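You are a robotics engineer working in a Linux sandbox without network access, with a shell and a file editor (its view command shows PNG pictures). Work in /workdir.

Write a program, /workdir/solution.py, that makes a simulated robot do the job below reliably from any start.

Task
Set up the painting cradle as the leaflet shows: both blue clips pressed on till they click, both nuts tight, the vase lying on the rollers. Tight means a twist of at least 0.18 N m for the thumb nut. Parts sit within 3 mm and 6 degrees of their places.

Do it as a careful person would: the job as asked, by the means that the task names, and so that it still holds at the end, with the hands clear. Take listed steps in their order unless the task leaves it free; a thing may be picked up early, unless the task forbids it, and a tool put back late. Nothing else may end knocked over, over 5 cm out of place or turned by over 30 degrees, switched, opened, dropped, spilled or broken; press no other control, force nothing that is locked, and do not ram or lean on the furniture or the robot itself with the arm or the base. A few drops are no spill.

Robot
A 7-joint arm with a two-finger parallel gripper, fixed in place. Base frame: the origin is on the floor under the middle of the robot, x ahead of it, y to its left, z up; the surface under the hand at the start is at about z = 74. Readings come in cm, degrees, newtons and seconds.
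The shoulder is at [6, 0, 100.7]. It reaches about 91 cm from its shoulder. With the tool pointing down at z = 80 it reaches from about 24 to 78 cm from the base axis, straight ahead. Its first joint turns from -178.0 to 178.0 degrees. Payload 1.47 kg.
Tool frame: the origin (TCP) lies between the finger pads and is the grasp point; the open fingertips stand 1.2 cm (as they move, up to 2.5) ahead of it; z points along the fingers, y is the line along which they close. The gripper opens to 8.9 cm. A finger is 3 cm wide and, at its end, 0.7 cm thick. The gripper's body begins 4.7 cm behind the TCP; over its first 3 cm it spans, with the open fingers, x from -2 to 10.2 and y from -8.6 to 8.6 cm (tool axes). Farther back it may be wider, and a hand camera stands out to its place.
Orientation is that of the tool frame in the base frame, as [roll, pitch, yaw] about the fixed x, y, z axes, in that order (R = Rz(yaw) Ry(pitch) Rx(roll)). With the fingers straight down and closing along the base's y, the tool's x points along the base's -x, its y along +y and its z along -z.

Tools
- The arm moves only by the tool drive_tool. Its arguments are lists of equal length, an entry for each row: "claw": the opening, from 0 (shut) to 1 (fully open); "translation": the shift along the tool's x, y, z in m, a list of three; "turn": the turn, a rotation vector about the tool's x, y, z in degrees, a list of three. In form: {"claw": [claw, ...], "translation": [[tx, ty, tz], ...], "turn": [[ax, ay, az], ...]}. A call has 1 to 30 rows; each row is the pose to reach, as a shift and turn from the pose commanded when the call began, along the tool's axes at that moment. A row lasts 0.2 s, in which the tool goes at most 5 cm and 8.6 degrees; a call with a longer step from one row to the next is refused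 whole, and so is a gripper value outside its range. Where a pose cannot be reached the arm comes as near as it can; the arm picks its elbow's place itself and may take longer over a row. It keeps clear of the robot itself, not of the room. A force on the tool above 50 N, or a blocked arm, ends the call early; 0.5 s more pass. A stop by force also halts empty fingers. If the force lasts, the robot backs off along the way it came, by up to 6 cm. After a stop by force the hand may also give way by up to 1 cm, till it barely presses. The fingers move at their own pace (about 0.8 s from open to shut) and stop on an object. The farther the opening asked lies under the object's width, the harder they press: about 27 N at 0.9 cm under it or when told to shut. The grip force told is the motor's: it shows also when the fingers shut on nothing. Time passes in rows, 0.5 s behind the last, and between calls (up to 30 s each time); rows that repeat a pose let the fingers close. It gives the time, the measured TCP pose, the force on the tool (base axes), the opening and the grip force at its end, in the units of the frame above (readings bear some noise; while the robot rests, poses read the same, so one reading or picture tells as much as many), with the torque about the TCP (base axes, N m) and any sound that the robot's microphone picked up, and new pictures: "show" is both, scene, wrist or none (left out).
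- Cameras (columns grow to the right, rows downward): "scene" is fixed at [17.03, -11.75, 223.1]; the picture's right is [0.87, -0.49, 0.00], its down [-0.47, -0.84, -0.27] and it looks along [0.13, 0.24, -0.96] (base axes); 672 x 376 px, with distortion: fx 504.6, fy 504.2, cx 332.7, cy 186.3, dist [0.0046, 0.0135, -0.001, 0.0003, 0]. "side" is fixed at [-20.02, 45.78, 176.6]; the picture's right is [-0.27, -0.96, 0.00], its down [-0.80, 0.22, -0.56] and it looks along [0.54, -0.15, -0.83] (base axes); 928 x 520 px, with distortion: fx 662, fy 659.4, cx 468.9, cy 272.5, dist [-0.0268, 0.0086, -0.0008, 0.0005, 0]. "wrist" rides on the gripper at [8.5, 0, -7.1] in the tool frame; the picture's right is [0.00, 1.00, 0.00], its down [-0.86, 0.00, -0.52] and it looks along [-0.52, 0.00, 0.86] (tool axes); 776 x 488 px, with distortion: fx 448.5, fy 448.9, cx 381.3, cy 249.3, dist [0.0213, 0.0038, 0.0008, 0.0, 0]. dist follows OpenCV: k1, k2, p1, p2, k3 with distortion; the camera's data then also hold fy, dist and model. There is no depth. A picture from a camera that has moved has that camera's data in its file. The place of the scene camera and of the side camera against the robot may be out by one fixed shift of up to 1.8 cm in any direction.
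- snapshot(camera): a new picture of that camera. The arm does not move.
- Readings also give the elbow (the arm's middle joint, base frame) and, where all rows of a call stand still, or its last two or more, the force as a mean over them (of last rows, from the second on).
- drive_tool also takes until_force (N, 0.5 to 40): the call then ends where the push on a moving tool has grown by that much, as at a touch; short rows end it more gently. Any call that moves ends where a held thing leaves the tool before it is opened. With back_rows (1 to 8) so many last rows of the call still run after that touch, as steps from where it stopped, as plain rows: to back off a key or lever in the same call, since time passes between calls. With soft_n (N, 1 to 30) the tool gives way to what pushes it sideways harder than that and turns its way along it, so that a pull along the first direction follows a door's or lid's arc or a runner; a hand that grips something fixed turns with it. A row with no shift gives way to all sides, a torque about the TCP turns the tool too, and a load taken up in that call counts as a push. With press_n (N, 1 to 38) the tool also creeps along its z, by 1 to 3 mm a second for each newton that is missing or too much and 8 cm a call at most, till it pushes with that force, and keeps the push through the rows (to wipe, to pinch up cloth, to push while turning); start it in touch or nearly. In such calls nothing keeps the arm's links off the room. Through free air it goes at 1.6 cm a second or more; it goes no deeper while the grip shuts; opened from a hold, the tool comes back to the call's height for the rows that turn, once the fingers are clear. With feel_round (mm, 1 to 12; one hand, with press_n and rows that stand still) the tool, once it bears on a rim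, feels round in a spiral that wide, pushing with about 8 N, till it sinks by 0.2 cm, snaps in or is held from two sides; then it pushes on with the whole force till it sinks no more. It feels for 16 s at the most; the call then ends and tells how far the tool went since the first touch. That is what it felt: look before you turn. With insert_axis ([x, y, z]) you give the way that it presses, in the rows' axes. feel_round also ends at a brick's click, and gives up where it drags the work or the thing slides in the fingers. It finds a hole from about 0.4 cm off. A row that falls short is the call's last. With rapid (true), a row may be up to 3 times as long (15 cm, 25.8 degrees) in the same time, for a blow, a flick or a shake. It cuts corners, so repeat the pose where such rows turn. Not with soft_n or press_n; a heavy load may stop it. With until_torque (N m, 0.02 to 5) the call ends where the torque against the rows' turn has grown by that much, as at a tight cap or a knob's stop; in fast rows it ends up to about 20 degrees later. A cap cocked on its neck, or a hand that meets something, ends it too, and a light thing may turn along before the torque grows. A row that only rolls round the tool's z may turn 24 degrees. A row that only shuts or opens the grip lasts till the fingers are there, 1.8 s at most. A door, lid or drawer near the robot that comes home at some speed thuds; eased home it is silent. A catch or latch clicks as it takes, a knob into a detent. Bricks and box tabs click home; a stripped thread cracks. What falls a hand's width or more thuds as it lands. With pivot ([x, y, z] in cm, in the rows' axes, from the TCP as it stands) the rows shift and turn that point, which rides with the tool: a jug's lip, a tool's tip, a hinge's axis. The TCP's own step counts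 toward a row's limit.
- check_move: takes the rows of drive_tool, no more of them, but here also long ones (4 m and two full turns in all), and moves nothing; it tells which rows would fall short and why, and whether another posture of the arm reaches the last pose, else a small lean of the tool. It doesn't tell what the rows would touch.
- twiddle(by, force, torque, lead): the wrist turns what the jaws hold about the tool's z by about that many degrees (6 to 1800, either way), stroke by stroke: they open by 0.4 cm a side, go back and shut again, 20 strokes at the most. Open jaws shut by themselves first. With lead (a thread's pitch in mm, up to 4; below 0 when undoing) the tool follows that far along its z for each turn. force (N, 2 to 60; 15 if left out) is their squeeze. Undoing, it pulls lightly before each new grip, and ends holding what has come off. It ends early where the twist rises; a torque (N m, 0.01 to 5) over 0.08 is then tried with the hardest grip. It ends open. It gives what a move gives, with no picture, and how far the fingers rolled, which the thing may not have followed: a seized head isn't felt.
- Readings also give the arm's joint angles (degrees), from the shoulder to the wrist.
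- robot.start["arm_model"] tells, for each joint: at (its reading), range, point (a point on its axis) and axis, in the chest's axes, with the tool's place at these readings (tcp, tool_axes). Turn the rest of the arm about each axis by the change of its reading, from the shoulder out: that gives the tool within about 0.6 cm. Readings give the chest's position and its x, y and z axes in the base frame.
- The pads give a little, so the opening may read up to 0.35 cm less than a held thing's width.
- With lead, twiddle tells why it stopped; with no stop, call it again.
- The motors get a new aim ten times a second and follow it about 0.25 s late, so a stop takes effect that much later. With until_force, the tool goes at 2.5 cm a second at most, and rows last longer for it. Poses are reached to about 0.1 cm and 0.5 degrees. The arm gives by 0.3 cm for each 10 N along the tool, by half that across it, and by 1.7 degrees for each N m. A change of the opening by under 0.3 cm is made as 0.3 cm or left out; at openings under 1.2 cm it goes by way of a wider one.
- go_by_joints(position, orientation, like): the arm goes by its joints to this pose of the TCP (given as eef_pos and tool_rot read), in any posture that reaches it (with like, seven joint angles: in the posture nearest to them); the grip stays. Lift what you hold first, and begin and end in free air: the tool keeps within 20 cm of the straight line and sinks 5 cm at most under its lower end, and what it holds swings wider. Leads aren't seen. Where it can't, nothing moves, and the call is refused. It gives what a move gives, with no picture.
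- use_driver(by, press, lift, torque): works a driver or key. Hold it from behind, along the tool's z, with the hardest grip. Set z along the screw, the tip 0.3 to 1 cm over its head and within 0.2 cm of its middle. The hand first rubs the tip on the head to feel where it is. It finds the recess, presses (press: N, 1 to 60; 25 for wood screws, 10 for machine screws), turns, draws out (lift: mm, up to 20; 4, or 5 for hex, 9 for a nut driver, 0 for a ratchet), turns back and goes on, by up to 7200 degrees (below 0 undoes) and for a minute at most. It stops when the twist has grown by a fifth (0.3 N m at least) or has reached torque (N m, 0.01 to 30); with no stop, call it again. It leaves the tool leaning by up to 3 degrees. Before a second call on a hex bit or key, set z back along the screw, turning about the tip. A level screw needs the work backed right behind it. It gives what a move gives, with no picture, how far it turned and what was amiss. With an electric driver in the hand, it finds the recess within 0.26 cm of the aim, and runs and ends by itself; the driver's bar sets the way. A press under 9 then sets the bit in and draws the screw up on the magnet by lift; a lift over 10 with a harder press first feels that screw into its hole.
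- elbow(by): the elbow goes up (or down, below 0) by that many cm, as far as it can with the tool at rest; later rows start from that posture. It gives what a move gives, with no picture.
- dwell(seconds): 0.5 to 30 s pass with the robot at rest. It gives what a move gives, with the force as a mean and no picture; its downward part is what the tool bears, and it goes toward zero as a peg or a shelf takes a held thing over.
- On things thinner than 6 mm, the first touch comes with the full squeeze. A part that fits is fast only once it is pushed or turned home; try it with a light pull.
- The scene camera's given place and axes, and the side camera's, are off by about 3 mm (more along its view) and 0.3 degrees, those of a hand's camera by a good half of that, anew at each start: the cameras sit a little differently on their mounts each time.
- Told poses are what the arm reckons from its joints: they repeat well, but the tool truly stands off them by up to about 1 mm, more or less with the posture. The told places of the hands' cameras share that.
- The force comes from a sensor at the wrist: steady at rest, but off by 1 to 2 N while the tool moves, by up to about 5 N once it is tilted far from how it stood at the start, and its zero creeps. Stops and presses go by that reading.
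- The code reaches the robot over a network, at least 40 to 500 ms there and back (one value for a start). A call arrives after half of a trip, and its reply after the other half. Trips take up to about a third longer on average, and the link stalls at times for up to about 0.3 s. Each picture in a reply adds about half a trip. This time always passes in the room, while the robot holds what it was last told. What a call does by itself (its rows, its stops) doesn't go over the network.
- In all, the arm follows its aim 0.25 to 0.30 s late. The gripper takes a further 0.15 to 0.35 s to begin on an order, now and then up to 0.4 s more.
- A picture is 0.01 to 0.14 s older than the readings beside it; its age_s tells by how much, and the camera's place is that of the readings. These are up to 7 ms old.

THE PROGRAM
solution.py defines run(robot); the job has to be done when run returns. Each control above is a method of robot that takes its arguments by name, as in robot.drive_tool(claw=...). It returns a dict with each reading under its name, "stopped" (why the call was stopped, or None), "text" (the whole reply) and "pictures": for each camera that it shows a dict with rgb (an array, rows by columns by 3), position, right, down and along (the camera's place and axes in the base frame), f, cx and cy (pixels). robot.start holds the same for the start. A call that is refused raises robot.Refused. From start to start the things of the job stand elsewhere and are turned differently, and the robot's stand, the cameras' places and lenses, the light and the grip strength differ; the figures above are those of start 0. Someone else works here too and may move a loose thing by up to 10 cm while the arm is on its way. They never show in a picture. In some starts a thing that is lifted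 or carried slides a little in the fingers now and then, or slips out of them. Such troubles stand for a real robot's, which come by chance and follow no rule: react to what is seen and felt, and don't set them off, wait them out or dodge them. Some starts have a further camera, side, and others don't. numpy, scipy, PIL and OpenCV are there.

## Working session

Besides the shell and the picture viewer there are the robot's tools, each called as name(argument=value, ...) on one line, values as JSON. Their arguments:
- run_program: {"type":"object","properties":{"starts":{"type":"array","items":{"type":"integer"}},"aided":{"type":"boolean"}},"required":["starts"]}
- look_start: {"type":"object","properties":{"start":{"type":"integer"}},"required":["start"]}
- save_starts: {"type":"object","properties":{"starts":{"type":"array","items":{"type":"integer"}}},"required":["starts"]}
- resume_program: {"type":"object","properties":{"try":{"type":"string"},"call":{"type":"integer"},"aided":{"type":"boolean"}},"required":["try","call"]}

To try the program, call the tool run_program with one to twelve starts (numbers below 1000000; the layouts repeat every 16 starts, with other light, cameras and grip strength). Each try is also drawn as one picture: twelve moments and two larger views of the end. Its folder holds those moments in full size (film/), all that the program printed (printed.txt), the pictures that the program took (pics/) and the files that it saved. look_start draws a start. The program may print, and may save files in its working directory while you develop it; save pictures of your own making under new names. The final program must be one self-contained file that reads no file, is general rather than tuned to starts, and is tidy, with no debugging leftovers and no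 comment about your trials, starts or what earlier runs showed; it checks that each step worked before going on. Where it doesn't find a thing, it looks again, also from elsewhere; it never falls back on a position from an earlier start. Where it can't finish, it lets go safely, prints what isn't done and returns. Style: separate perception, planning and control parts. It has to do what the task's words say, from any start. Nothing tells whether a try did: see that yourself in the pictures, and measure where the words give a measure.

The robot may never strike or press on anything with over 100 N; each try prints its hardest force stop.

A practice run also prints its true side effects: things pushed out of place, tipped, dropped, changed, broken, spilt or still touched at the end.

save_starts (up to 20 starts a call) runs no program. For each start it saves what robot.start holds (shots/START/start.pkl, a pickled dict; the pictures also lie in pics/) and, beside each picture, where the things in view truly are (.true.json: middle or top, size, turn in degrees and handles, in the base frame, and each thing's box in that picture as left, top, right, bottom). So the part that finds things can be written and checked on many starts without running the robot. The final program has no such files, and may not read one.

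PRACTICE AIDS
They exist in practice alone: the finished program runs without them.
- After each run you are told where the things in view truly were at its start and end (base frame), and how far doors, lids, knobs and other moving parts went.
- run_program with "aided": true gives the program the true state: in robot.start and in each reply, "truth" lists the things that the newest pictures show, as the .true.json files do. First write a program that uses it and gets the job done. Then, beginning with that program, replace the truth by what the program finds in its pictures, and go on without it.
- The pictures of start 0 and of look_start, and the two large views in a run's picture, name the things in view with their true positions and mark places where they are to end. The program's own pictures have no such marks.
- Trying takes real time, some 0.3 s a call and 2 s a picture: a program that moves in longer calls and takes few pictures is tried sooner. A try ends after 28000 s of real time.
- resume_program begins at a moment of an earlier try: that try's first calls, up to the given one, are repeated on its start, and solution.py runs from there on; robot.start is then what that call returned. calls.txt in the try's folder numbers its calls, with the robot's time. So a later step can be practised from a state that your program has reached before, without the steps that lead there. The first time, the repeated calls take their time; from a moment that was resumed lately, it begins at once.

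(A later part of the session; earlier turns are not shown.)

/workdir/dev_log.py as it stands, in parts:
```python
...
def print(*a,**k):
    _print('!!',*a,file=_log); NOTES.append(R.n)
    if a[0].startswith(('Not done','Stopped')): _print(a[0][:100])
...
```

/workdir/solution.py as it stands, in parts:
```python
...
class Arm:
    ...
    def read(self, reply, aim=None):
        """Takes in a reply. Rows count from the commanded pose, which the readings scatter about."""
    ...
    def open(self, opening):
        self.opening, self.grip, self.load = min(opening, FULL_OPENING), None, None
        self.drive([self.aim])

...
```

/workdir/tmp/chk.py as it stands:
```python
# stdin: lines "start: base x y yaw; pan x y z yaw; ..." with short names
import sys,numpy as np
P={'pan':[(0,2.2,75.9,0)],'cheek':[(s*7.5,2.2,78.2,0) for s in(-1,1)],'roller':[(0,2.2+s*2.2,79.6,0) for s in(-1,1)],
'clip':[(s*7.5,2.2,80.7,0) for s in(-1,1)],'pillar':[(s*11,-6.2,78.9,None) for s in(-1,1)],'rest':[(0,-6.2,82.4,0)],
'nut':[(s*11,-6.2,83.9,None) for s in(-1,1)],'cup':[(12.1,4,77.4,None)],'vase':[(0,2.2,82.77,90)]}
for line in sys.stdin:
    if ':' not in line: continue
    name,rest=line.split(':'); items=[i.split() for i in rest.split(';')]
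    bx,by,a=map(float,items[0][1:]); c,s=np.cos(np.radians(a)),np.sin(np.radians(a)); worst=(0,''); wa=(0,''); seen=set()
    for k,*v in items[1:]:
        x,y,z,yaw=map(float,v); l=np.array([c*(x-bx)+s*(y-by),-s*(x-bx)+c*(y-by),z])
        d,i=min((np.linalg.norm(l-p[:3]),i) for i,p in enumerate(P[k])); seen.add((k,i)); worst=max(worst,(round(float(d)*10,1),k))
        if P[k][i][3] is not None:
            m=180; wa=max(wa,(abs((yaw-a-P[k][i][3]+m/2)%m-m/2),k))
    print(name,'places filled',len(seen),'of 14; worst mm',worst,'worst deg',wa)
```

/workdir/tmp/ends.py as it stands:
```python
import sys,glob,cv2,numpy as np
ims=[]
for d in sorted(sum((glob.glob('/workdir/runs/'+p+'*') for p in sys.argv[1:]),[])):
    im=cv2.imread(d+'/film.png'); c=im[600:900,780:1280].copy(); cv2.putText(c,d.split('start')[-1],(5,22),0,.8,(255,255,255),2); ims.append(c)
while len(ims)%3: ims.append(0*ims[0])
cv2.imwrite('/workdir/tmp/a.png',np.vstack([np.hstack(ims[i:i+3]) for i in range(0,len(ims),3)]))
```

run_program(starts=[610,612,613,614,615,617,618,619,620,621,622,623], aided=false)

```text
start 610: the program ran to its end; ended at 1158 s after 350 calls; force stops 0; side effects: none; picture: runs/055_start610/film.png
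truly, at the start (base frame, cm): cradle base middle [47.0, 22.0, 79.0], turned -90.0 degrees; drip pan middle [45.4, -27.3, 74.9], turned 86.0 degrees; slotted cheek middle [59.5, 56.2, 78.0], turned -78.0 degrees; rubber roller middle [30.9, 42.1, 75.4], turned -67.0 degrees; rest pillar middle [37.1, -2.7, 76.9], turned -25.0 degrees; slotted cheek middle [60.7, 50.4, 78.0], turned -78.0 degrees; rubber roller middle [46.9, 50.3, 76.2], turned -76.0 degrees; rest pillar middle [47.6, 0.1, 76.9], turned -100.0 degrees; hand rest middle [30.4, 16.5, 74.6], turned -81.0 degrees; brush cup middle [77.2, -7.6, 76.4], turned -166.0 degrees; half painted vase middle [53.5, -5.3, 80.0], turned -86.0 degrees; keeper clip middle [50.0, 64.0, 74.9], turned 95.0 degrees; thumb nut middle [51.6, -13.5, 74.9], turned -114.0 degrees; keeper clip middle [54.4, 70.9, 74.9], turned 133.0 degrees; thumb nut middle [43.6, -7.7, 74.9], turned -162.0 degrees; leaflet middle [70.3, 21.0, 87.3], turned -89.0 degrees
truly, at the end (base frame, cm): cradle base middle [46.9, 22.0, 79.0], turned -90.0 degrees; drip pan middle [49.1, 22.0, 75.9], turned 90.0 degrees; slotted cheek middle [49.1, 14.5, 78.2], turned 90.0 degrees; rubber roller middle [51.3, 22.0, 79.6], turned -90.0 degrees; rest pillar middle [40.8, 11.0, 78.9], turned -66.0 degrees; slotted cheek middle [49.1, 29.5, 78.2], turned -90.0 degrees; rubber roller middle [46.9, 21.9, 79.6], turned -90.0 degrees; rest pillar middle [40.6, 32.9, 78.9], turned -53.0 degrees; hand rest middle [40.8, 21.9, 82.4], turned -90.0 degrees; brush cup middle [50.9, 10.0, 77.4], turned -88.0 degrees; half painted vase middle [49.2, 22.0, 82.7], turned -2.0 degrees; keeper clip middle [49.1, 29.5, 80.7], turned -90.0 degrees; thumb nut middle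 [40.7, 33.0, 83.9], turned -64.0 degrees; keeper clip middle [49.1, 14.5, 80.7], turned 91.0 degrees; thumb nut middle [40.8, 11.0, 83.9], turned 106.0 degrees; leaflet middle [70.3, 21.0, 87.3], turned -89.0 degrees
keeper clip: the part has left the fingers
The cradle is set up.

start 612: the program ran to its end; ended at 1166 s after 337 calls; force stops 0; side effects: none; picture: runs/055_start612/film.png
truly, at the start (base frame, cm): cradle base middle [47.0, -3.0, 79.0], turned -90.0 degrees; drip pan middle [55.8, -27.7, 74.9], turned 90.0 degrees; slotted cheek middle [68.2, 25.1, 78.0], turned -71.0 degrees; rubber roller middle [44.1, 22.7, 76.2], turned -90.0 degrees; rest pillar middle [71.4, -38.4, 76.9], turned -70.0 degrees; slotted cheek middle [70.1, 19.4, 78.0], turned -71.0 degrees; rubber roller middle [49.8, 22.7, 76.2], turned -90.0 degrees; rest pillar middle [66.1, -41.9, 76.9], turned 86.0 degrees; hand rest middle [31.1, 6.6, 74.6], turned 110.0 degrees; brush cup middle [39.2, -30.9, 76.4], turned 1.0 degrees; half painted vase middle [32.4, -20.7, 80.0], turned 13.0 degrees; keeper clip middle [45.9, 48.3, 74.9], turned 102.0 degrees; thumb nut middle [34.0, -14.4, 74.9], turned -81.0 degrees; keeper clip middle [33.1, 27.9, 74.9], turned 116.0 degrees; thumb nut middle [39.7, -24.6, 74.9], turned 159.0 degrees; roller holder middle [46.9, 22.7, 74.7], turned -90.0 degrees
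truly, at the end (base frame, cm): cradle base middle [47.0, -3.0, 79.0], turned -90.0 degrees; drip pan middle [49.3, -3.0, 75.9], turned 90.0 degrees; slotted cheek middle [49.2, 4.5, 78.2], turned -90.0 degrees; rubber roller middle [47.0, -3.1, 79.6], turned -90.0 degrees; rest pillar middle [40.8, -13.9, 78.9], turned 7.0 degrees; slotted cheek middle [49.1, -10.6, 78.2], turned -90.0 degrees; rubber roller middle [51.4, -3.1, 79.6], turned -90.0 degrees; rest pillar middle [40.8, 7.9, 78.9], turned -177.0 degrees; hand rest middle [40.9, -3.0, 82.4], turned 90.0 degrees; brush cup middle [51.0, -15.1, 77.4], turned -23.0 degrees; half painted vase middle [49.2, -2.9, 82.8], turned 179.0 degrees; keeper clip middle [49.1, -10.6, 80.7], turned 90.0 degrees; thumb nut middle [40.8, -14.0, 83.9], turned -46.0 degrees; keeper clip middle [49.2, 4.5, 80.7], turned 90.0 degrees; thumb nut middle [40.8, 8.0, 83.9], turned -154.0 degrees; leaflet middle [72.3, -8.8, 87.3], turned -90.0 degrees
slotted cheek: the slotted cheek does not go into its place
The cradle is set up.

start 613: the program ran to its end; ended at 1251 s after 405 calls; force stops 0; side effects: none; picture: runs/055_start613/film.png
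truly, at the start (base frame, cm): cradle base middle [46.0, 27.6, 79.0], turned -45.0 degrees; drip pan middle [77.4, 6.4, 74.9], turned 19.0 degrees; slotted cheek middle [32.5, 60.8, 78.0], turned -45.0 degrees; rubber roller middle [21.8, 41.1, 76.2], turned -31.0 degrees; rest pillar middle [57.1, 9.0, 76.9], turned -166.0 degrees; slotted cheek middle [36.8, 56.6, 78.0], turned -45.0 degrees; rubber roller middle [26.8, 68.7, 75.4], turned 29.0 degrees; rest pillar middle [57.5, 1.9, 76.9], turned 147.0 degrees; hand rest middle [31.3, 18.3, 74.6], turned -39.0 degrees; brush cup middle [59.9, -3.2, 76.4], turned -29.0 degrees; half painted vase middle [81.3, 18.6, 80.0], turned 129.0 degrees; keeper clip middle [10.1, 38.2, 74.9], turned 55.0 degrees; thumb nut middle [63.1, 6.4, 74.9], turned -72.0 degrees; keeper clip middle [11.2, 59.3, 74.9], turned 114.0 degrees; thumb nut middle [46.8, 7.8, 74.9], turned 161.0 degrees; roller holder middle [23.3, 43.5, 74.7], turned -31.0 degrees
truly, at the end (base frame, cm): cradle base middle [46.0, 27.6, 79.0], turned -45.0 degrees; drip pan middle [47.6, 29.2, 75.9], turned -45.0 degrees; slotted cheek middle [42.2, 34.5, 78.2], turned -45.0 degrees; rubber roller middle [46.1, 27.5, 79.6], turned -45.0 degrees; rest pillar middle [33.7, 31.0, 78.9], turned -110.0 degrees; slotted cheek middle [52.8, 23.8, 78.2], turned -45.0 degrees; rubber roller middle [49.1, 30.7, 79.6], turned -45.0 degrees; rest pillar middle [49.3, 15.4, 78.9], turned 140.0 degrees; hand rest middle [41.5, 23.2, 82.4], turned -45.0 degrees; brush cup middle [57.3, 21.8, 77.4], turned -35.0 degrees; half painted vase middle [47.5, 29.1, 82.8], turned 45.0 degrees; keeper clip middle [52.8, 23.8, 80.7], turned -45.0 degrees; thumb nut middle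 [33.8, 31.0, 83.9], turned 70.0 degrees; keeper clip middle [42.2, 34.5, 80.7], turned 135.0 degrees; thumb nut middle [49.4, 15.4, 83.9], turned 78.0 degrees; leaflet middle [61.8, 43.7, 87.3], turned -38.0 degrees
rubber roller: the part has left the fingers
thumb nut: the part has left the fingers
brush cup: the brush cup does not show where it was
brush cup: the part has left the fingers
The cradle is set up.

start 614: the program ran to its end; ended at 1030 s after 335 calls; force stops 0; side effects: none; picture: runs/055_start614/film.png
truly, at the start (base frame, cm): cradle base middle [37.7, 40.8, 79.0], turned 127.0 degrees; drip pan middle [62.9, 7.3, 74.9], turned 130.0 degrees; slotted cheek middle [21.7, 74.1, 78.0], turned -21.0 degrees; rubber roller middle [2.5, 55.6, 75.4], turned 159.0 degrees; rest pillar middle [69.6, 32.9, 76.9], turned -98.0 degrees; slotted cheek middle [27.3, 71.9, 78.0], turned -21.0 degrees; rubber roller middle [18.9, 59.9, 76.2], turned -46.0 degrees; rest pillar middle [54.4, 17.6, 76.9], turned -133.0 degrees; hand rest middle [18.4, 35.4, 74.6], turned -64.0 degrees; brush cup middle [32.1, 21.2, 76.4], turned 134.0 degrees; half painted vase middle [47.8, 13.9, 80.0], turned 77.0 degrees; keeper clip middle [6.8, 80.1, 74.9], turned -135.0 degrees; thumb nut middle [53.1, 25.7, 74.9], turned 49.0 degrees; keeper clip middle [5.6, 67.8, 74.9], turned -19.0 degrees; thumb nut middle [60.2, 22.9, 74.9], turned -146.0 degrees
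truly, at the end (base frame, cm): cradle base middle [37.7, 40.8, 79.0], turned 127.0 degrees; drip pan middle [35.9, 39.6, 75.9], turned 127.0 degrees; slotted cheek middle [40.5, 33.6, 78.2], turned -53.0 degrees; rubber roller middle [37.8, 40.8, 79.6], turned 127.0 degrees; rest pillar middle [36.0, 53.3, 78.9], turned -100.0 degrees; slotted cheek middle [31.4, 45.5, 78.2], turned -53.0 degrees; rubber roller middle [34.2, 38.2, 79.6], turned -53.0 degrees; rest pillar middle [49.3, 35.8, 78.9], turned -117.0 degrees; hand rest middle [42.6, 44.5, 82.4], turned -53.0 degrees; brush cup middle [27.2, 48.0, 77.4], turned -155.0 degrees; half painted vase middle [36.0, 39.6, 82.7], turned 37.0 degrees; keeper clip middle [31.4, 45.5, 80.7], turned -52.0 degrees; thumb nut middle [36.0, 53.3, 83.9], turned 47.0 degrees; keeper clip middle [40.5, 33.6, 80.7], turned -53.0 degrees; thumb nut middle [49.3, 35.8, 83.9], turned -175.0 degrees; leaflet middle [52.9, 55.8, 87.3], turned -45.0 degrees
The cradle is set up.

start 615: the program ran to its end; ended at 943 s after 297 calls; force stops 0; side effects: none; picture: runs/055_start615/film.png
truly, at the start (base frame, cm): cradle base middle [47.0, 2.0, 79.0], turned -90.0 degrees; drip pan middle [35.7, -23.9, 74.9], turned -8.0 degrees; slotted cheek middle [61.0, 35.0, 78.0], turned -90.0 degrees; rubber roller middle [50.6, 50.0, 75.4], turned -20.0 degrees; rest pillar middle [27.6, -7.9, 76.9], turned 134.0 degrees; slotted cheek middle [61.0, 29.0, 78.0], turned -90.0 degrees; rubber roller middle [48.0, 30.9, 76.2], turned -109.0 degrees; rest pillar middle [56.0, -37.6, 76.9], turned -28.0 degrees; hand rest middle [32.8, 3.8, 74.6], turned -89.0 degrees; brush cup middle [73.7, -28.5, 76.4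], turned 8.0 degrees; half painted vase middle [51.9, -22.3, 80.0], turned -5.0 degrees; keeper clip middle [30.8, 22.4, 74.9], turned 14.0 degrees; thumb nut middle [46.4, -34.7, 74.9], turned 12.0 degrees; keeper clip middle [63.0, 44.5, 74.9], turned -10.0 degrees; thumb nut middle [32.7, -37.1, 74.9], turned -161.0 degrees; roller holder middle [45.3, 31.8, 74.7], turned -109.0 degrees
truly, at the end (base frame, cm): cradle base middle [47.0, 2.0, 79.0], turned -90.0 degrees; drip pan middle [49.1, 1.9, 75.9], turned -90.0 degrees; slotted cheek middle [49.1, 9.5, 78.2], turned -90.0 degrees; rubber roller middle [47.0, 1.9, 79.6], turned -90.0 degrees; rest pillar middle [40.8, -9.0, 78.9], turned 158.0 degrees; slotted cheek middle [49.2, -5.5, 78.2], turned -90.0 degrees; rubber roller middle [51.3, 2.0, 79.6], turned -90.0 degrees; rest pillar middle [40.7, 12.9, 78.9], turned 52.0 degrees; hand rest middle [40.9, 1.9, 82.4], turned -90.0 degrees; brush cup middle [51.1, -10.1, 77.4], turned -52.0 degrees; half painted vase middle [49.1, 1.9, 82.8], turned 180.0 degrees; keeper clip middle [49.2, -5.5, 80.7], turned -90.0 degrees; thumb nut middle [40.8, 13.0, 83.9], turned 116.0 degrees; keeper clip middle [49.1, 9.5, 80.7], turned -90.0 degrees; thumb nut middle [40.8, -9.0, 83.9], turned 146.0 degrees; leaflet middle [68.3, 3.2, 87.3], turned -87.0 degrees
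The cradle is set up.

start 617: the program ran to its end; ended at 1293 s after 403 calls; force stops 0; side effects: none; picture: runs/055_start617/film.png
truly, at the start (base frame, cm): cradle base middle [53.0, 27.6, 79.0], turned -45.0 degrees; drip pan middle [64.9, 7.0, 74.9], turned -148.0 degrees; slotted cheek middle [37.5, 64.6, 78.0], turned -39.0 degrees; rubber roller middle [18.4, 67.9, 75.4], turned -131.0 degrees; rest pillar middle [73.9, 17.2, 76.9], turned -111.0 degrees; slotted cheek middle [42.2, 60.9, 78.0], turned -39.0 degrees; rubber roller middle [35.3, 45.9, 76.2], turned -72.0 degrees; rest pillar middle [51.1, 3.6, 76.9], turned -35.0 degrees; hand rest middle [44.9, 16.1, 74.6], turned -44.0 degrees; brush cup middle [70.7, 1.1, 76.4], turned 28.0 degrees; half painted vase middle [79.2, -5.3, 80.0], turned -90.0 degrees; keeper clip middle [10.3, 48.5, 74.9], turned 147.0 degrees; thumb nut middle [38.8, 11.7, 74.9], turned 171.0 degrees; keeper clip middle [27.0, 30.8, 74.9], turned 12.0 degrees; thumb nut middle [81.3, 17.0, 74.9], turned 30.0 degrees; roller holder middle [32.6, 45.0, 74.7], turned -72.0 degrees
truly, at the end (base frame, cm): cradle base middle [53.0, 27.6, 79.0], turned -45.0 degrees; drip pan middle [54.5, 29.2, 75.9], turned 135.0 degrees; slotted cheek middle [59.9, 23.9, 78.2], turned -45.0 degrees; rubber roller middle [56.2, 30.8, 79.6], turned 135.0 degrees; rest pillar middle [40.9, 30.9, 78.9], turned -84.0 degrees; slotted cheek middle [49.3, 34.4, 78.2], turned -45.0 degrees; rubber roller middle [53.1, 27.6, 79.6], turned -45.0 degrees; rest pillar middle [56.4, 15.4, 78.9], turned -29.0 degrees; hand rest middle [48.6, 23.2, 82.4], turned -45.0 degrees; brush cup middle [64.5, 21.9, 77.4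], turned 4.0 degrees; half painted vase middle [54.7, 29.2, 82.7], turned -135.0 degrees; keeper clip middle [49.3, 34.4, 80.7], turned 135.0 degrees; thumb nut middle [40.9, 31.0, 83.9], turned -95.0 degrees; keeper clip middle [59.9, 23.9, 80.7], turned -45.0 degrees; thumb nut middle [56.4, 15.4, 83.9], turned -81.0 degrees; leaflet middle [69.3, 44.1, 87.3], turned -42.0 degrees
drip pan: the part has left the fingers
thumb nut: the part has left the fingers
The cradle is set up.

start 618: the program ran to its end; ended at 1023 s after 324 calls; force stops 0; side effects: none; picture: runs/055_start618/film.png
truly, at the start (base frame, cm): cradle base middle [49.1, -2.1, 79.0], turned 86.0 degrees; drip pan middle [34.9, -35.0, 74.9], turned 85.0 degrees; slotted cheek middle [62.6, 28.3, 78.0], turned -89.0 degrees; rubber roller middle [43.7, 23.5, 76.2], turned -90.0 degrees; rest pillar middle [44.4, -47.9, 76.9], turned -177.0 degrees; slotted cheek middle [62.6, 22.3, 78.0], turned -89.0 degrees; rubber roller middle [34.9, 22.5, 75.4], turned -80.0 degrees; rest pillar middle [33.1, -17.3, 76.9], turned -120.0 degrees; hand rest middle [32.9, -1.0, 74.6], turned -99.0 degrees; brush cup middle [45.7, -24.2, 76.4], turned 94.0 degrees; half painted vase middle [48.3, -36.0, 80.0], turned 143.0 degrees; keeper clip middle [49.6, 38.8, 74.9], turned -48.0 degrees; thumb nut middle [35.7, -24.6, 74.9], turned -97.0 degrees; keeper clip middle [35.2, 41.9, 74.9], turned 30.0 degrees; thumb nut middle [56.5, -35.0, 74.9], turned 21.0 degrees; roller holder middle [46.5, 23.5, 74.7], turned -90.0 degrees
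truly, at the end (base frame, cm): cradle base middle [49.1, -2.1, 79.0], turned 86.0 degrees; drip pan middle [47.0, -1.9, 75.9], turned 86.0 degrees; slotted cheek middle [47.5, 5.5, 78.2], turned -94.0 degrees; rubber roller middle [44.7, -1.9, 79.6], turned -94.0 degrees; rest pillar middle [54.5, -13.5, 78.9], turned -170.0 degrees; slotted cheek middle [46.4, -9.4, 78.2], turned -94.0 degrees; rubber roller middle [49.1, -2.2, 79.6], turned -94.0 degrees; rest pillar middle [56.0, 8.3, 78.9], turned -76.0 degrees; hand rest middle [55.3, -2.7, 82.4], turned -94.0 degrees; brush cup middle [46.0, 10.1, 77.4], turned -168.0 degrees; half painted vase middle [46.9, -1.9, 82.8], turned 176.0 degrees; keeper clip middle [46.4, -9.4, 80.7], turned -94.0 degrees; thumb nut middle [56.1, 8.4, 83.9], turned -69.0 degrees; keeper clip middle [47.5, 5.5, 80.7], turned 86.0 degrees; thumb nut middle [54.5, -13.5, 83.9], turned 7.0 degrees; leaflet middle [71.9, -3.0, 87.3], turned -90.0 degrees
The cradle is set up.

start 619: the program ran to its end; ended at 2125 s after 595 calls; force stops 0; side effects: none; picture: runs/055_start619/film.png
truly, at the start (base frame, cm): cradle base middle [42.4, 38.2, 79.0], turned -45.0 degrees; drip pan middle [67.5, -1.6, 74.9], turned 89.0 degrees; slotted cheek middle [31.8, 76.6, 78.0], turned -44.0 degrees; rubber roller middle [14.0, 47.9, 75.4], turned 78.0 degrees; rest pillar middle [80.6, 25.0, 76.9], turned -6.0 degrees; slotted cheek middle [36.1, 72.5, 78.0], turned -44.0 degrees; rubber roller middle [26.7, 59.5, 76.2], turned -43.0 degrees; rest pillar middle [51.8, 12.1, 76.9], turned 114.0 degrees; hand rest middle [30.7, 29.6, 74.6], turned -52.0 degrees; brush cup middle [45.6, 15.5, 76.4], turned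 49.0 degrees; half painted vase middle [84.5, 16.1, 80.0], turned 133.0 degrees; keeper clip middle [12.8, 64.3, 74.9], turned -47.0 degrees; thumb nut middle [58.1, 22.6, 74.9], turned -12.0 degrees; keeper clip middle [4.2, 57.1, 74.9], turned 16.0 degrees; thumb nut middle [55.8, 4.7, 74.9], turned 56.0 degrees; roller holder middle [24.8, 57.4, 74.7], turned -43.0 degrees
truly, at the end (base frame, cm): cradle base middle [42.4, 38.2, 79.0], turned -45.0 degrees; drip pan middle [44.0, 39.8, 75.9], turned 135.0 degrees; slotted cheek middle [49.3, 34.4, 78.2], turned -45.0 degrees; rubber roller middle [42.4, 38.2, 79.6], turned 135.0 degrees; rest pillar middle [45.9, 26.1, 78.9], turned 0.0 degrees; slotted cheek middle [38.7, 45.1, 78.2], turned -45.0 degrees; rubber roller middle [45.6, 41.3, 79.6], turned -45.0 degrees; rest pillar middle [30.2, 41.6, 78.9], turned 156.0 degrees; hand rest middle [38.0, 33.9, 82.4], turned -45.0 degrees; brush cup middle [53.9, 32.5, 77.4], turned 6.0 degrees; half painted vase middle [43.9, 39.8, 82.7], turned 45.0 degrees; keeper clip middle [38.7, 45.1, 80.7], turned -45.0 degrees; thumb nut middle [30.3, 41.6, 83.9], turned 74.0 degrees; keeper clip middle [49.3, 34.4, 80.7], turned -45.0 degrees; thumb nut middle [45.8, 26.0, 83.9], turned -14.0 degrees; leaflet middle [59.2, 55.4, 87.3], turned -48.0 degrees
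drip pan: the drip pan does not show where it was
drip pan: the part has left the fingers
hand rest: the part has left the fingers
The cradle is set up.

start 620: the program ran to its end; ended at 1015 s after 297 calls; force stops 0; side effects: none; picture: runs/055_start620/film.png
truly, at the start (base frame, cm): cradle base middle [57.0, 2.0, 79.0], turned -90.0 degrees; drip pan middle [59.9, -42.3, 74.9], turned -5.0 degrees; slotted cheek middle [72.0, 34.0, 78.0], turned -85.0 degrees; rubber roller middle [54.3, 27.2, 76.2], turned -94.0 degrees; rest pillar middle [43.9, -20.7, 76.9], turned -3.0 degrees; slotted cheek middle [72.5, 28.0, 78.0], turned -85.0 degrees; rubber roller middle [51.3, 55.4, 75.4], turned 158.0 degrees; rest pillar middle [48.2, -29.6, 76.9], turned -30.0 degrees; hand rest middle [44.5, 5.8, 74.6], turned -92.0 degrees; brush cup middle [61.3, -21.0, 76.4], turned -72.0 degrees; half painted vase middle [74.0, -33.4, 80.0], turned -54.0 degrees; keeper clip middle [57.0, 42.1, 74.9], turned -150.0 degrees; thumb nut middle [69.0, -9.7, 74.9], turned 72.0 degrees; keeper clip middle [45.9, 40.6, 74.9], turned 107.0 degrees; thumb nut middle [52.9, -31.8, 74.9], turned 5.0 degrees
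truly, at the end (base frame, cm): cradle base middle [57.0, 2.0, 79.0], turned -90.0 degrees; drip pan middle [59.1, 2.0, 75.9], turned -90.0 degrees; slotted cheek middle [59.1, -5.5, 78.2], turned -90.0 degrees; rubber roller middle [56.9, 2.0, 79.6], turned -90.0 degrees; rest pillar middle [50.7, -9.0, 78.9], turned -10.0 degrees; slotted cheek middle [59.1, 9.5, 78.2], turned -90.0 degrees; rubber roller middle [61.3, 2.0, 79.6], turned 90.0 degrees; rest pillar middle [50.7, 13.0, 78.9], turned 26.0 degrees; hand rest middle [50.7, 2.0, 82.4], turned -90.0 degrees; brush cup middle [60.9, -10.1, 77.4], turned -114.0 degrees; half painted vase middle [59.2, 2.1, 82.8], turned 0.0 degrees; keeper clip middle [59.1, -5.5, 80.7], turned -90.0 degrees; thumb nut middle [50.8, -9.0, 83.9], turned 12.0 degrees; keeper clip middle [59.1, 9.5, 80.7], turned 90.0 degrees; thumb nut middle [50.8, 13.0, 83.9], turned 106.0 degrees; leaflet middle [81.9, 2.0, 87.3], turned -90.0 degrees
The cradle is set up.

start 621: the program ran to its end; ended at 1100 s after 320 calls; force stops 0; side effects: none; picture: runs/055_start621/film.png
truly, at the start (base frame, cm): cradle base middle [52.0, 2.0, 79.0], turned -90.0 degrees; drip pan middle [53.2, -42.5, 74.9], turned 167.0 degrees; slotted cheek middle [69.3, 31.0, 78.0], turned -82.0 degrees; rubber roller middle [37.1, 39.6, 75.4], turned -112.0 degrees; rest pillar middle [37.8, -23.5, 76.9], turned -128.0 degrees; slotted cheek middle [70.2, 25.1, 78.0], turned -82.0 degrees; rubber roller middle [55.4, 33.1, 76.2], turned -93.0 degrees; rest pillar middle [55.3, -33.4, 76.9], turned -55.0 degrees; hand rest middle [34.6, 8.8, 74.6], turned -95.0 degrees; brush cup middle [36.2, -33.7, 76.4], turned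 -16.0 degrees; half painted vase middle [44.3, -19.9, 80.0], turned 3.0 degrees; keeper clip middle [74.2, 43.1, 74.9], turned -74.0 degrees; thumb nut middle [61.1, -35.7, 74.9], turned -175.0 degrees; keeper clip middle [43.7, 21.6, 74.9], turned -90.0 degrees; thumb nut middle [51.6, -27.5, 74.9], turned -21.0 degrees; leaflet middle [74.5, -4.2, 87.3], turned -89.0 degrees
truly, at the end (base frame, cm): cradle base middle [52.0, 2.0, 79.0], turned -90.0 degrees; drip pan middle [54.2, 1.9, 75.9], turned 90.0 degrees; slotted cheek middle [54.2, 9.4, 78.2], turned -90.0 degrees; rubber roller middle [56.4, 1.9, 79.6], turned -90.0 degrees; rest pillar middle [45.8, -9.1, 78.9], turned -123.0 degrees; slotted cheek middle [54.2, -5.6, 78.2], turned -90.0 degrees; rubber roller middle [52.0, 1.9, 79.6], turned -90.0 degrees; rest pillar middle [45.7, 12.9, 78.9], turned -5.0 degrees; hand rest middle [45.8, 1.9, 82.4], turned -90.0 degrees; brush cup middle [56.1, -10.1, 77.4], turned -34.0 degrees; half painted vase middle [54.2, 1.9, 82.7], turned 180.0 degrees; keeper clip middle [54.2, -5.6, 80.7], turned 90.0 degrees; thumb nut middle [45.8, -9.0, 83.9], turned 112.0 degrees; keeper clip middle [54.2, 9.4, 80.7], turned -90.0 degrees; thumb nut middle [45.8, 13.0, 83.9], turned 79.0 degrees; leaflet middle [74.5, -4.2, 87.3], turned -89.0 degrees
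drip pan: the part has left the fingers
The cradle is set up.

start 622: the program ran to its end; ended at 1152 s after 337 calls; force stops 0; side effects: none; picture: runs/055_start622/film.png
truly, at the start (base frame, cm): cradle base middle [42.4, 31.1, 79.0], turned -45.0 degrees; drip pan middle [85.6, 20.7, 74.9], turned 168.0 degrees; slotted cheek middle [29.7, 67.4, 78.0], turned -33.0 degrees; rubber roller middle [24.3, 78.5, 75.4], turned 56.0 degrees; rest pillar middle [86.7, 4.0, 76.9], turned -150.0 degrees; slotted cheek middle [34.7, 64.2, 78.0], turned -33.0 degrees; rubber roller middle [25.0, 51.7, 76.2], turned -42.0 degrees; rest pillar middle [41.6, 9.0, 76.9], turned -15.0 degrees; hand rest middle [24.9, 26.6, 74.6], turned -57.0 degrees; brush cup middle [59.9, 15.6, 76.4], turned 145.0 degrees; half painted vase middle [69.3, 15.0, 80.0], turned 60.0 degrees; keeper clip middle [-1.7, 63.0, 74.9], turned 65.0 degrees; thumb nut middle [47.6, 10.5, 74.9], turned 68.0 degrees; keeper clip middle [6.3, 58.1, 74.9], turned -40.0 degrees; thumb nut middle [64.8, -6.5, 74.9], turned -172.0 degrees; roller holder middle [23.2, 49.6, 74.7], turned -42.0 degrees
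truly, at the end (base frame, cm): cradle base middle [42.4, 31.1, 79.0], turned -45.0 degrees; drip pan middle [44.0, 32.6, 75.9], turned 135.0 degrees; slotted cheek middle [38.7, 38.0, 78.2], turned -45.0 degrees; rubber roller middle [45.6, 34.1, 79.6], turned 135.0 degrees; rest pillar middle [45.8, 19.0, 78.9], turned -42.0 degrees; slotted cheek middle [49.3, 27.4, 78.2], turned -45.0 degrees; rubber roller middle [42.4, 31.2, 79.6], turned -45.0 degrees; rest pillar middle [30.3, 34.5, 78.9], turned 36.0 degrees; hand rest middle [38.1, 26.8, 82.4], turned -45.0 degrees; brush cup middle [53.8, 25.4, 77.4], turned 85.0 degrees; half painted vase middle [43.9, 32.8, 82.8], turned 45.0 degrees; keeper clip middle [49.3, 27.4, 80.7], turned 135.0 degrees; thumb nut middle [30.3, 34.5, 83.9], turned 123.0 degrees; keeper clip middle [38.7, 38.0, 80.7], turned -45.0 degrees; thumb nut middle [45.8, 19.0, 83.9], turned 130.0 degrees; leaflet middle [57.2, 47.3, 87.3], turned -44.0 degrees
keeper clip: the keeper clip does not show where it was
The cradle is set up.

start 623: the program ran to its end; ended at 1089 s after 320 calls; force stops 0; side effects: none; picture: runs/055_start623/film.png
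truly, at the start (base frame, cm): cradle base middle [42.4, 38.2, 79.0], turned -45.0 degrees; drip pan middle [69.6, 8.0, 74.9], turned 48.0 degrees; slotted cheek middle [29.3, 75.9, 78.0], turned -47.0 degrees; rubber roller middle [17.4, 49.7, 75.4], turned -59.0 degrees; rest pillar middle [79.9, 37.1, 76.9], turned 90.0 degrees; slotted cheek middle [33.4, 71.6, 78.0], turned -47.0 degrees; rubber roller middle [26.4, 58.9, 76.2], turned -44.0 degrees; rest pillar middle [40.8, 21.9, 76.9], turned -11.0 degrees; hand rest middle [24.0, 30.7, 74.6], turned 132.0 degrees; brush cup middle [69.2, 19.2, 76.4], turned 171.0 degrees; half painted vase middle [64.7, 28.4, 80.0], turned 38.0 degrees; keeper clip middle [13.1, 69.8, 74.9], turned 142.0 degrees; thumb nut middle [54.0, 43.5, 74.9], turned -27.0 degrees; keeper clip middle [4.0, 73.0, 74.9], turned 52.0 degrees; thumb nut middle [58.6, 19.8, 74.9], turned -171.0 degrees; roller holder middle [24.5, 56.9, 74.7], turned -44.0 degrees
truly, at the end (base frame, cm): cradle base middle [42.4, 38.2, 79.0], turned -45.0 degrees; drip pan middle [43.8, 39.7, 75.9], turned 135.0 degrees; slotted cheek middle [49.3, 34.4, 78.2], turned -45.0 degrees; rubber roller middle [42.4, 38.2, 79.6], turned -45.0 degrees; rest pillar middle [45.7, 26.0, 78.9], turned 159.0 degrees; slotted cheek middle [38.7, 45.0, 78.2], turned -45.0 degrees; rubber roller middle [45.5, 41.3, 79.6], turned -45.0 degrees; rest pillar middle [30.2, 41.5, 78.9], turned 31.0 degrees; hand rest middle [38.1, 33.7, 82.4], turned 135.0 degrees; brush cup middle [53.9, 32.5, 77.4], turned 129.0 degrees; half painted vase middle [43.9, 39.7, 82.7], turned 45.0 degrees; keeper clip middle [38.7, 45.0, 80.7], turned 135.0 degrees; thumb nut middle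 [45.8, 26.0, 83.9], turned -3.0 degrees; keeper clip middle [49.3, 34.4, 80.7], turned 135.0 degrees; thumb nut middle [30.2, 41.6, 83.9], turned -78.0 degrees; leaflet middle [60.0, 55.8, 87.3], turned -45.0 degrees
slotted cheek: the slotted cheek does not go into its place
The cradle is set up.
```

```bash
cd /workdir; python tmp/chk.py <<'E'
610: base 46.9 22.0 -90; pan 49.1 22.0 75.9 90; cheek 49.1 14.5 78.2 90; roller 51.3 22.0 79.6 -90; pillar 40.8 11.0 78.9 0; cheek 49.1 29.5 78.2 -90; roller 46.9 21.9 79.6 -90; pillar 40.6 32.9 78.9 0; rest 40.8 21.9 82.4 -90; cup 50.9 10.0 77.4 0; vase 49.2 22.0 82.7 -2; clip 49.1 29.5 80.7 -90; nut 40.7 33.0 83.9 0; clip 49.1 14.5 80.7 91; nut 40.8 11.0 83.9 0
612: base 47.0 -3.0 -90; pan 49.3 -3.0 75.9 90; cheek 49.2 4.5 78.2 -90; roller 47.0 -3.1 79.6 -90; pillar 40.8 -13.9 78.9 0; cheek 49.1 -10.6 78.2 -90; roller 51.4 -3.1 79.6 -90; pillar 40.8 7.9 78.9 0; rest 40.9 -3.0 82.4 90; cup 51.0 -15.1 77.4 0; vase 49.2 -2.9 82.8 179; clip 49.1 -10.6 80.7 90; nut 40.8 -14.0 83.9 0; clip 49.2 4.5 80.7 90; nut 40.8 8.0 83.9 0
613: base 46.0 27.6 -45; pan 47.6 29.2 75.9 -45; cheek 42.2 34.5 78.2 -45; roller 46.1 27.5 79.6 -45; pillar 33.7 31.0 78.9 0; cheek 52.8 23.8 78.2 -45; roller 49.1 30.7 79.6 -45; pillar 49.3 15.4 78.9 0; rest 41.5 23.2 82.4 -45; cup 57.3 21.8 77.4 0; vase 47.5 29.1 82.8 45; clip 52.8 23.8 80.7 -45; nut 33.8 31.0 83.9 0; clip 42.2 34.5 80.7 135; nut 49.4 15.4 83.9 0
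614: base 37.7 40.8 127; pan 35.9 39.6 75.9 127; cheek 40.5 33.6 78.2 -53; roller 37.8 40.8 79.6 127; pillar 36.0 53.3 78.9 0; cheek 31.4 45.5 78.2 -53; roller 34.2 38.2 79.6 -53; pillar 49.3 35.8 78.9 0; rest 42.6 44.5 82.4 -53; cup 27.2 48.0 77.4 0; vase 36.0 39.6 82.7 37; clip 31.4 45.5 80.7 -52; nut 36.0 53.3 83.9 0; clip 40.5 33.6 80.7 -53; nut 49.3 35.8 83.9 0
615: base 47.0 2.0 -90; pan 49.1 1.9 75.9 -90; cheek 49.1 9.5 78.2 -90; roller 47.0 1.9 79.6 -90; pillar 40.8 -9.0 78.9 0; cheek 49.2 -5.5 78.2 -90; roller 51.3 2.0 79.6 -90; pillar 40.7 12.9 78.9 0; rest 40.9 1.9 82.4 -90; cup 51.1 -10.1 77.4 0; vase 49.1 1.9 82.8 180; clip 49.2 -5.5 80.7 -90; nut 40.8 13.0 83.9 0; clip 49.1 9.5 80.7 -90; nut 40.8 -9.0 83.9 0
617: base 53.0 27.6 -45; pan 54.5 29.2 75.9 135; cheek 59.9 23.9 78.2 -45; roller 56.2 30.8 79.6 135; pillar 40.9 30.9 78.9 0; cheek 49.3 34.4 78.2 -45; roller 53.1 27.6 79.6 -45; pillar 56.4 15.4 78.9 0; rest 48.6 23.2 82.4 -45; cup 64.5 21.9 77.4 0; vase 54.7 29.2 82.7 -135; clip 49.3 34.4 80.7 135; nut 40.9 31.0 83.9 0; clip 59.9 23.9 80.7 -45; nut 56.4 15.4 83.9 0
618: base 49.1 -2.1 86; pan 47.0 -1.9 75.9 86; cheek 47.5 5.5 78.2 -94; roller 44.7 -1.9 79.6 -94; pillar 54.5 -13.5 78.9 0; cheek 46.4 -9.4 78.2 -94; roller 49.1 -2.2 79.6 -94; pillar 56.0 8.3 78.9 0; rest 55.3 -2.7 82.4 -94; cup 46.0 10.1 77.4 0; vase 46.9 -1.9 82.8 176; clip 46.4 -9.4 80.7 -94; nut 56.1 8.4 83.9 0; clip 47.5 5.5 80.7 86; nut 54.5 -13.5 83.9 0
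619: base 42.4 38.2 -45; pan 44.0 39.8 75.9 135; cheek 49.3 34.4 78.2 -45; roller 42.4 38.2 79.6 135; pillar 45.9 26.1 78.9 0; cheek 38.7 45.1 78.2 -45; roller 45.6 41.3 79.6 -45; pillar 30.2 41.6 78.9 0; rest 38.0 33.9 82.4 -45; cup 53.9 32.5 77.4 0; vase 43.9 39.8 82.7 45; clip 38.7 45.1 80.7 -45; nut 30.3 41.6 83.9 0; clip 49.3 34.4 80.7 -45; nut 45.8 26.0 83.9 0
620: base 57.0 2.0 -90; pan 59.1 2.0 75.9 -90; cheek 59.1 -5.5 78.2 -90; roller 56.9 2.0 79.6 -90; pillar 50.7 -9.0 78.9 0; cheek 59.1 9.5 78.2 -90; roller 61.3 2.0 79.6 90; pillar 50.7 13.0 78.9 0; rest 50.7 2.0 82.4 -90; cup 60.9 -10.1 77.4 0; vase 59.2 2.1 82.8 0; clip 59.1 -5.5 80.7 -90; nut 50.8 -9.0 83.9 0; clip 59.1 9.5 80.7 90; nut 50.8 13.0 83.9 0
621: base 52.0 2.0 -90; pan 54.2 1.9 75.9 90; cheek 54.2 9.4 78.2 -90; roller 56.4 1.9 79.6 -90; pillar 45.8 -9.1 78.9 0; cheek 54.2 -5.6 78.2 -90; roller 52.0 1.9 79.6 -90; pillar 45.7 12.9 78.9 0; rest 45.8 1.9 82.4 -90; cup 56.1 -10.1 77.4 0; vase 54.2 1.9 82.7 180; clip 54.2 -5.6 80.7 90; nut 45.8 -9.0 83.9 0; clip 54.2 9.4 80.7 -90; nut 45.8 13.0 83.9 0
622: base 42.4 31.1 -45; pan 44.0 32.6 75.9 135; cheek 38.7 38.0 78.2 -45; roller 45.6 34.1 79.6 135; pillar 45.8 19.0 78.9 0; cheek 49.3 27.4 78.2 -45; roller 42.4 31.2 79.6 -45; pillar 30.3 34.5 78.9 0; rest 38.1 26.8 82.4 -45; cup 53.8 25.4 77.4 0; vase 43.9 32.8 82.8 45; clip 49.3 27.4 80.7 135; nut 30.3 34.5 83.9 0; clip 38.7 38.0 80.7 -45; nut 45.8 19.0 83.9 0
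623: base 42.4 38.2 -45; pan 43.8 39.7 75.9 135; cheek 49.3 34.4 78.2 -45; roller 42.4 38.2 79.6 -45; pillar 45.7 26.0 78.9 0; cheek 38.7 45.0 78.2 -45; roller 45.5 41.3 79.6 -45; pillar 30.2 41.5 78.9 0; rest 38.1 33.7 82.4 135; cup 53.9 32.5 77.4 0; vase 43.9 39.7 82.7 45; clip 38.7 45.0 80.7 135; nut 45.8 26.0 83.9 0; clip 49.3 34.4 80.7 135; nut 30.2 41.6 83.9 0
E
python tmp/ends.py 055; cmp solution.py runs/055_start610/solution.py && echo "solution.py is the tested file"; grep -c "left the fingers" runs/055*/printed.txt | tr '\n' ' '
```

```text
610 places filled 14 of 14; worst mm (1.4, 'rest') worst deg (2.0, 'vase')
612 places filled 14 of 14; worst mm (1.4, 'clip') worst deg (1.0, 'vase')
613 places filled 14 of 14; worst mm (1.4, 'roller') worst deg (0.0, 'vase')
614 places filled 14 of 14; worst mm (1.5, 'vase') worst deg (1.0, 'clip')
615 places filled 14 of 14; worst mm (1.4, 'vase') worst deg (0.0, 'vase')
617 places filled 14 of 14; worst mm (1.7, 'vase') worst deg (0.0, 'vase')
618 places filled 14 of 14; worst mm (1.7, 'rest') worst deg (0.0, 'vase')
619 places filled 14 of 14; worst mm (1.2, 'pillar') worst deg (0.0, 'vase')
620 places filled 14 of 14; worst mm (1.0, 'vase') worst deg (0.0, 'vase')
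621 places filled 14 of 14; worst mm (1.4, 'pillar') worst deg (0.0, 'vase')
622 places filled 14 of 14; worst mm (1.6, 'vase') worst deg (0.0, 'vase')
623 places filled 14 of 14; worst mm (1.7, 'pan') worst deg (0.0, 'vase')
solution.py is the tested file
runs/055_start610/printed.txt:1 runs/055_start612/printed.txt:0 runs/055_start613/printed.txt:3 runs/055_start614/printed.txt:0 runs/055_start615/printed.txt:0 runs/055_start617/printed.txt:2 runs/055_start618/printed.txt:0 runs/055_start619/printed.txt:2 runs/055_start620/printed.txt:0 runs/055_start621/printed.txt:1 runs/055_start622/printed.txt:0 runs/055_start623/printed.txt:0 
```

View /workdir/tmp/a.png

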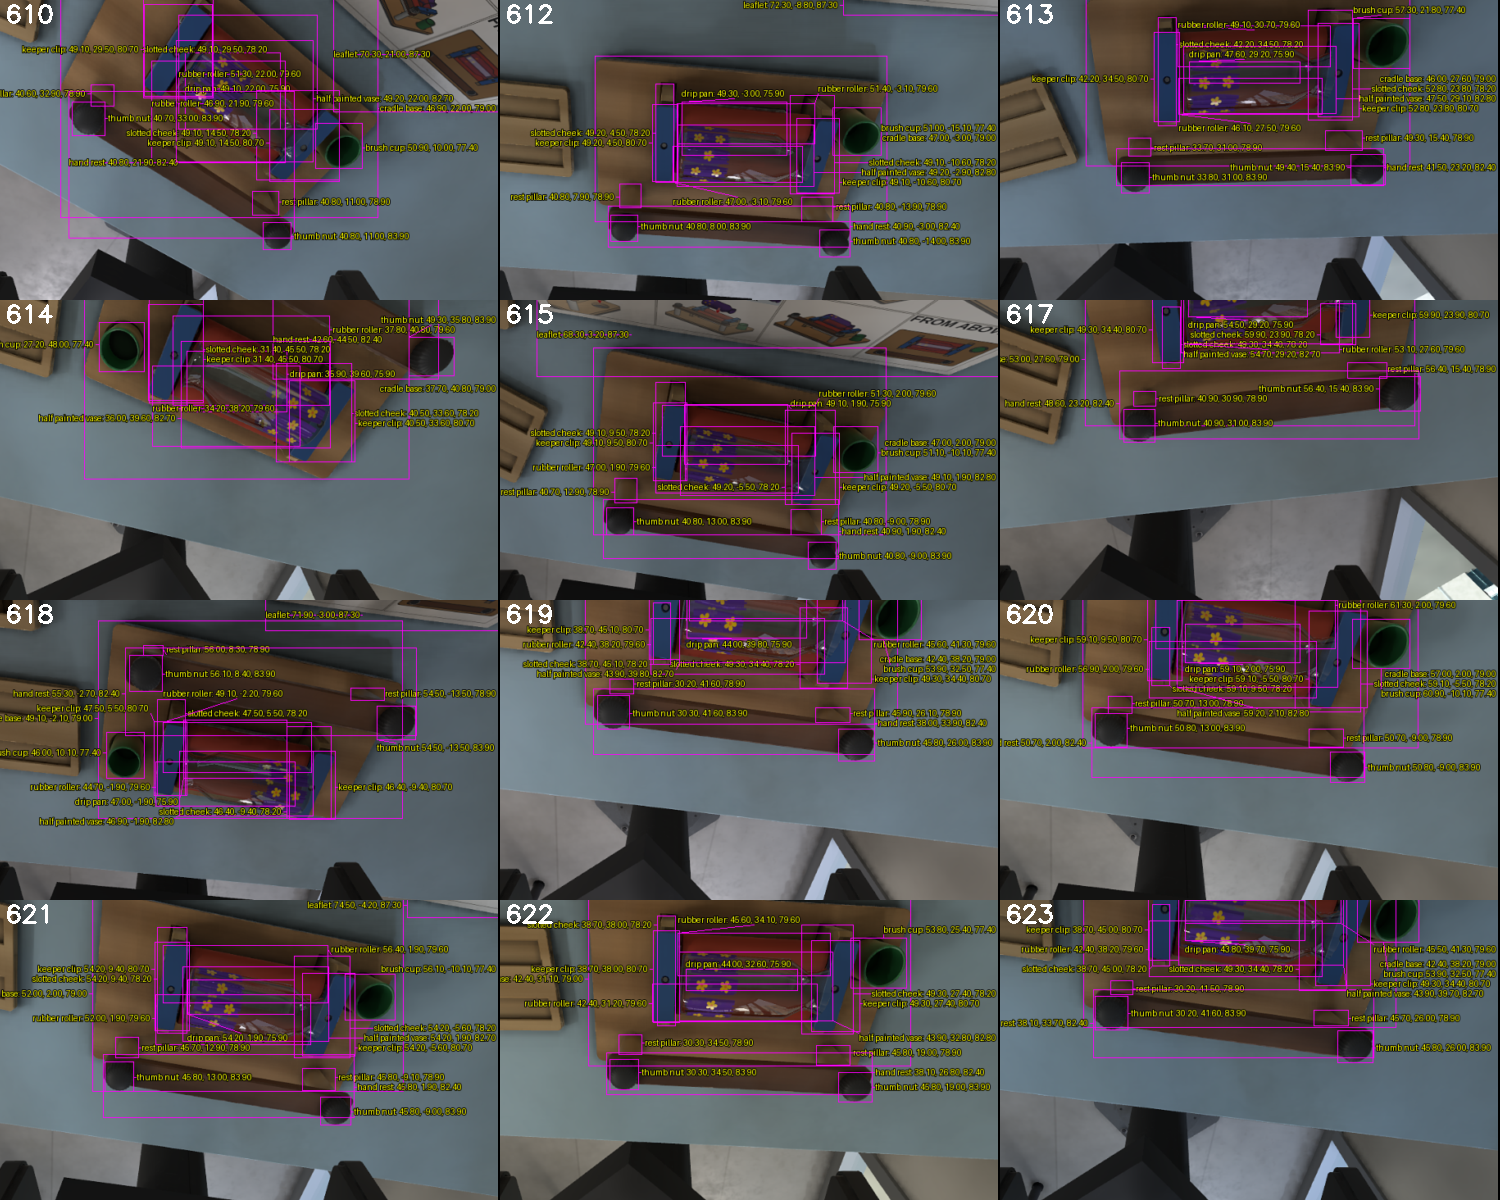

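```bash
cd /workdir && cmp solution.py tmp/final_v3.py && echo "identical to tested build" && python3 -c "import ast;ast.parse(open('solution.py').read());print('parses')" && wc -l solution.py && grep -nE "truth|open\(|pickle|imwrite|\.save\(" solution.py | head
```

```text
identical to tested build
parses
2375 solution.py
1875:    def open(self, opening):
1880:        self.open(width - SQUEEZE)
1882:            self.open(width - SQUEEZE - 0.3)
2143:            arm.open(transfer.opening)
2167:        self.arm.open(opening)
2182:        arm.open(0)
2197:            arm.open(pull.width - SQUEEZE)
2274:        arm.open(0)
2318:            arm.open(self.transfer.release)
```

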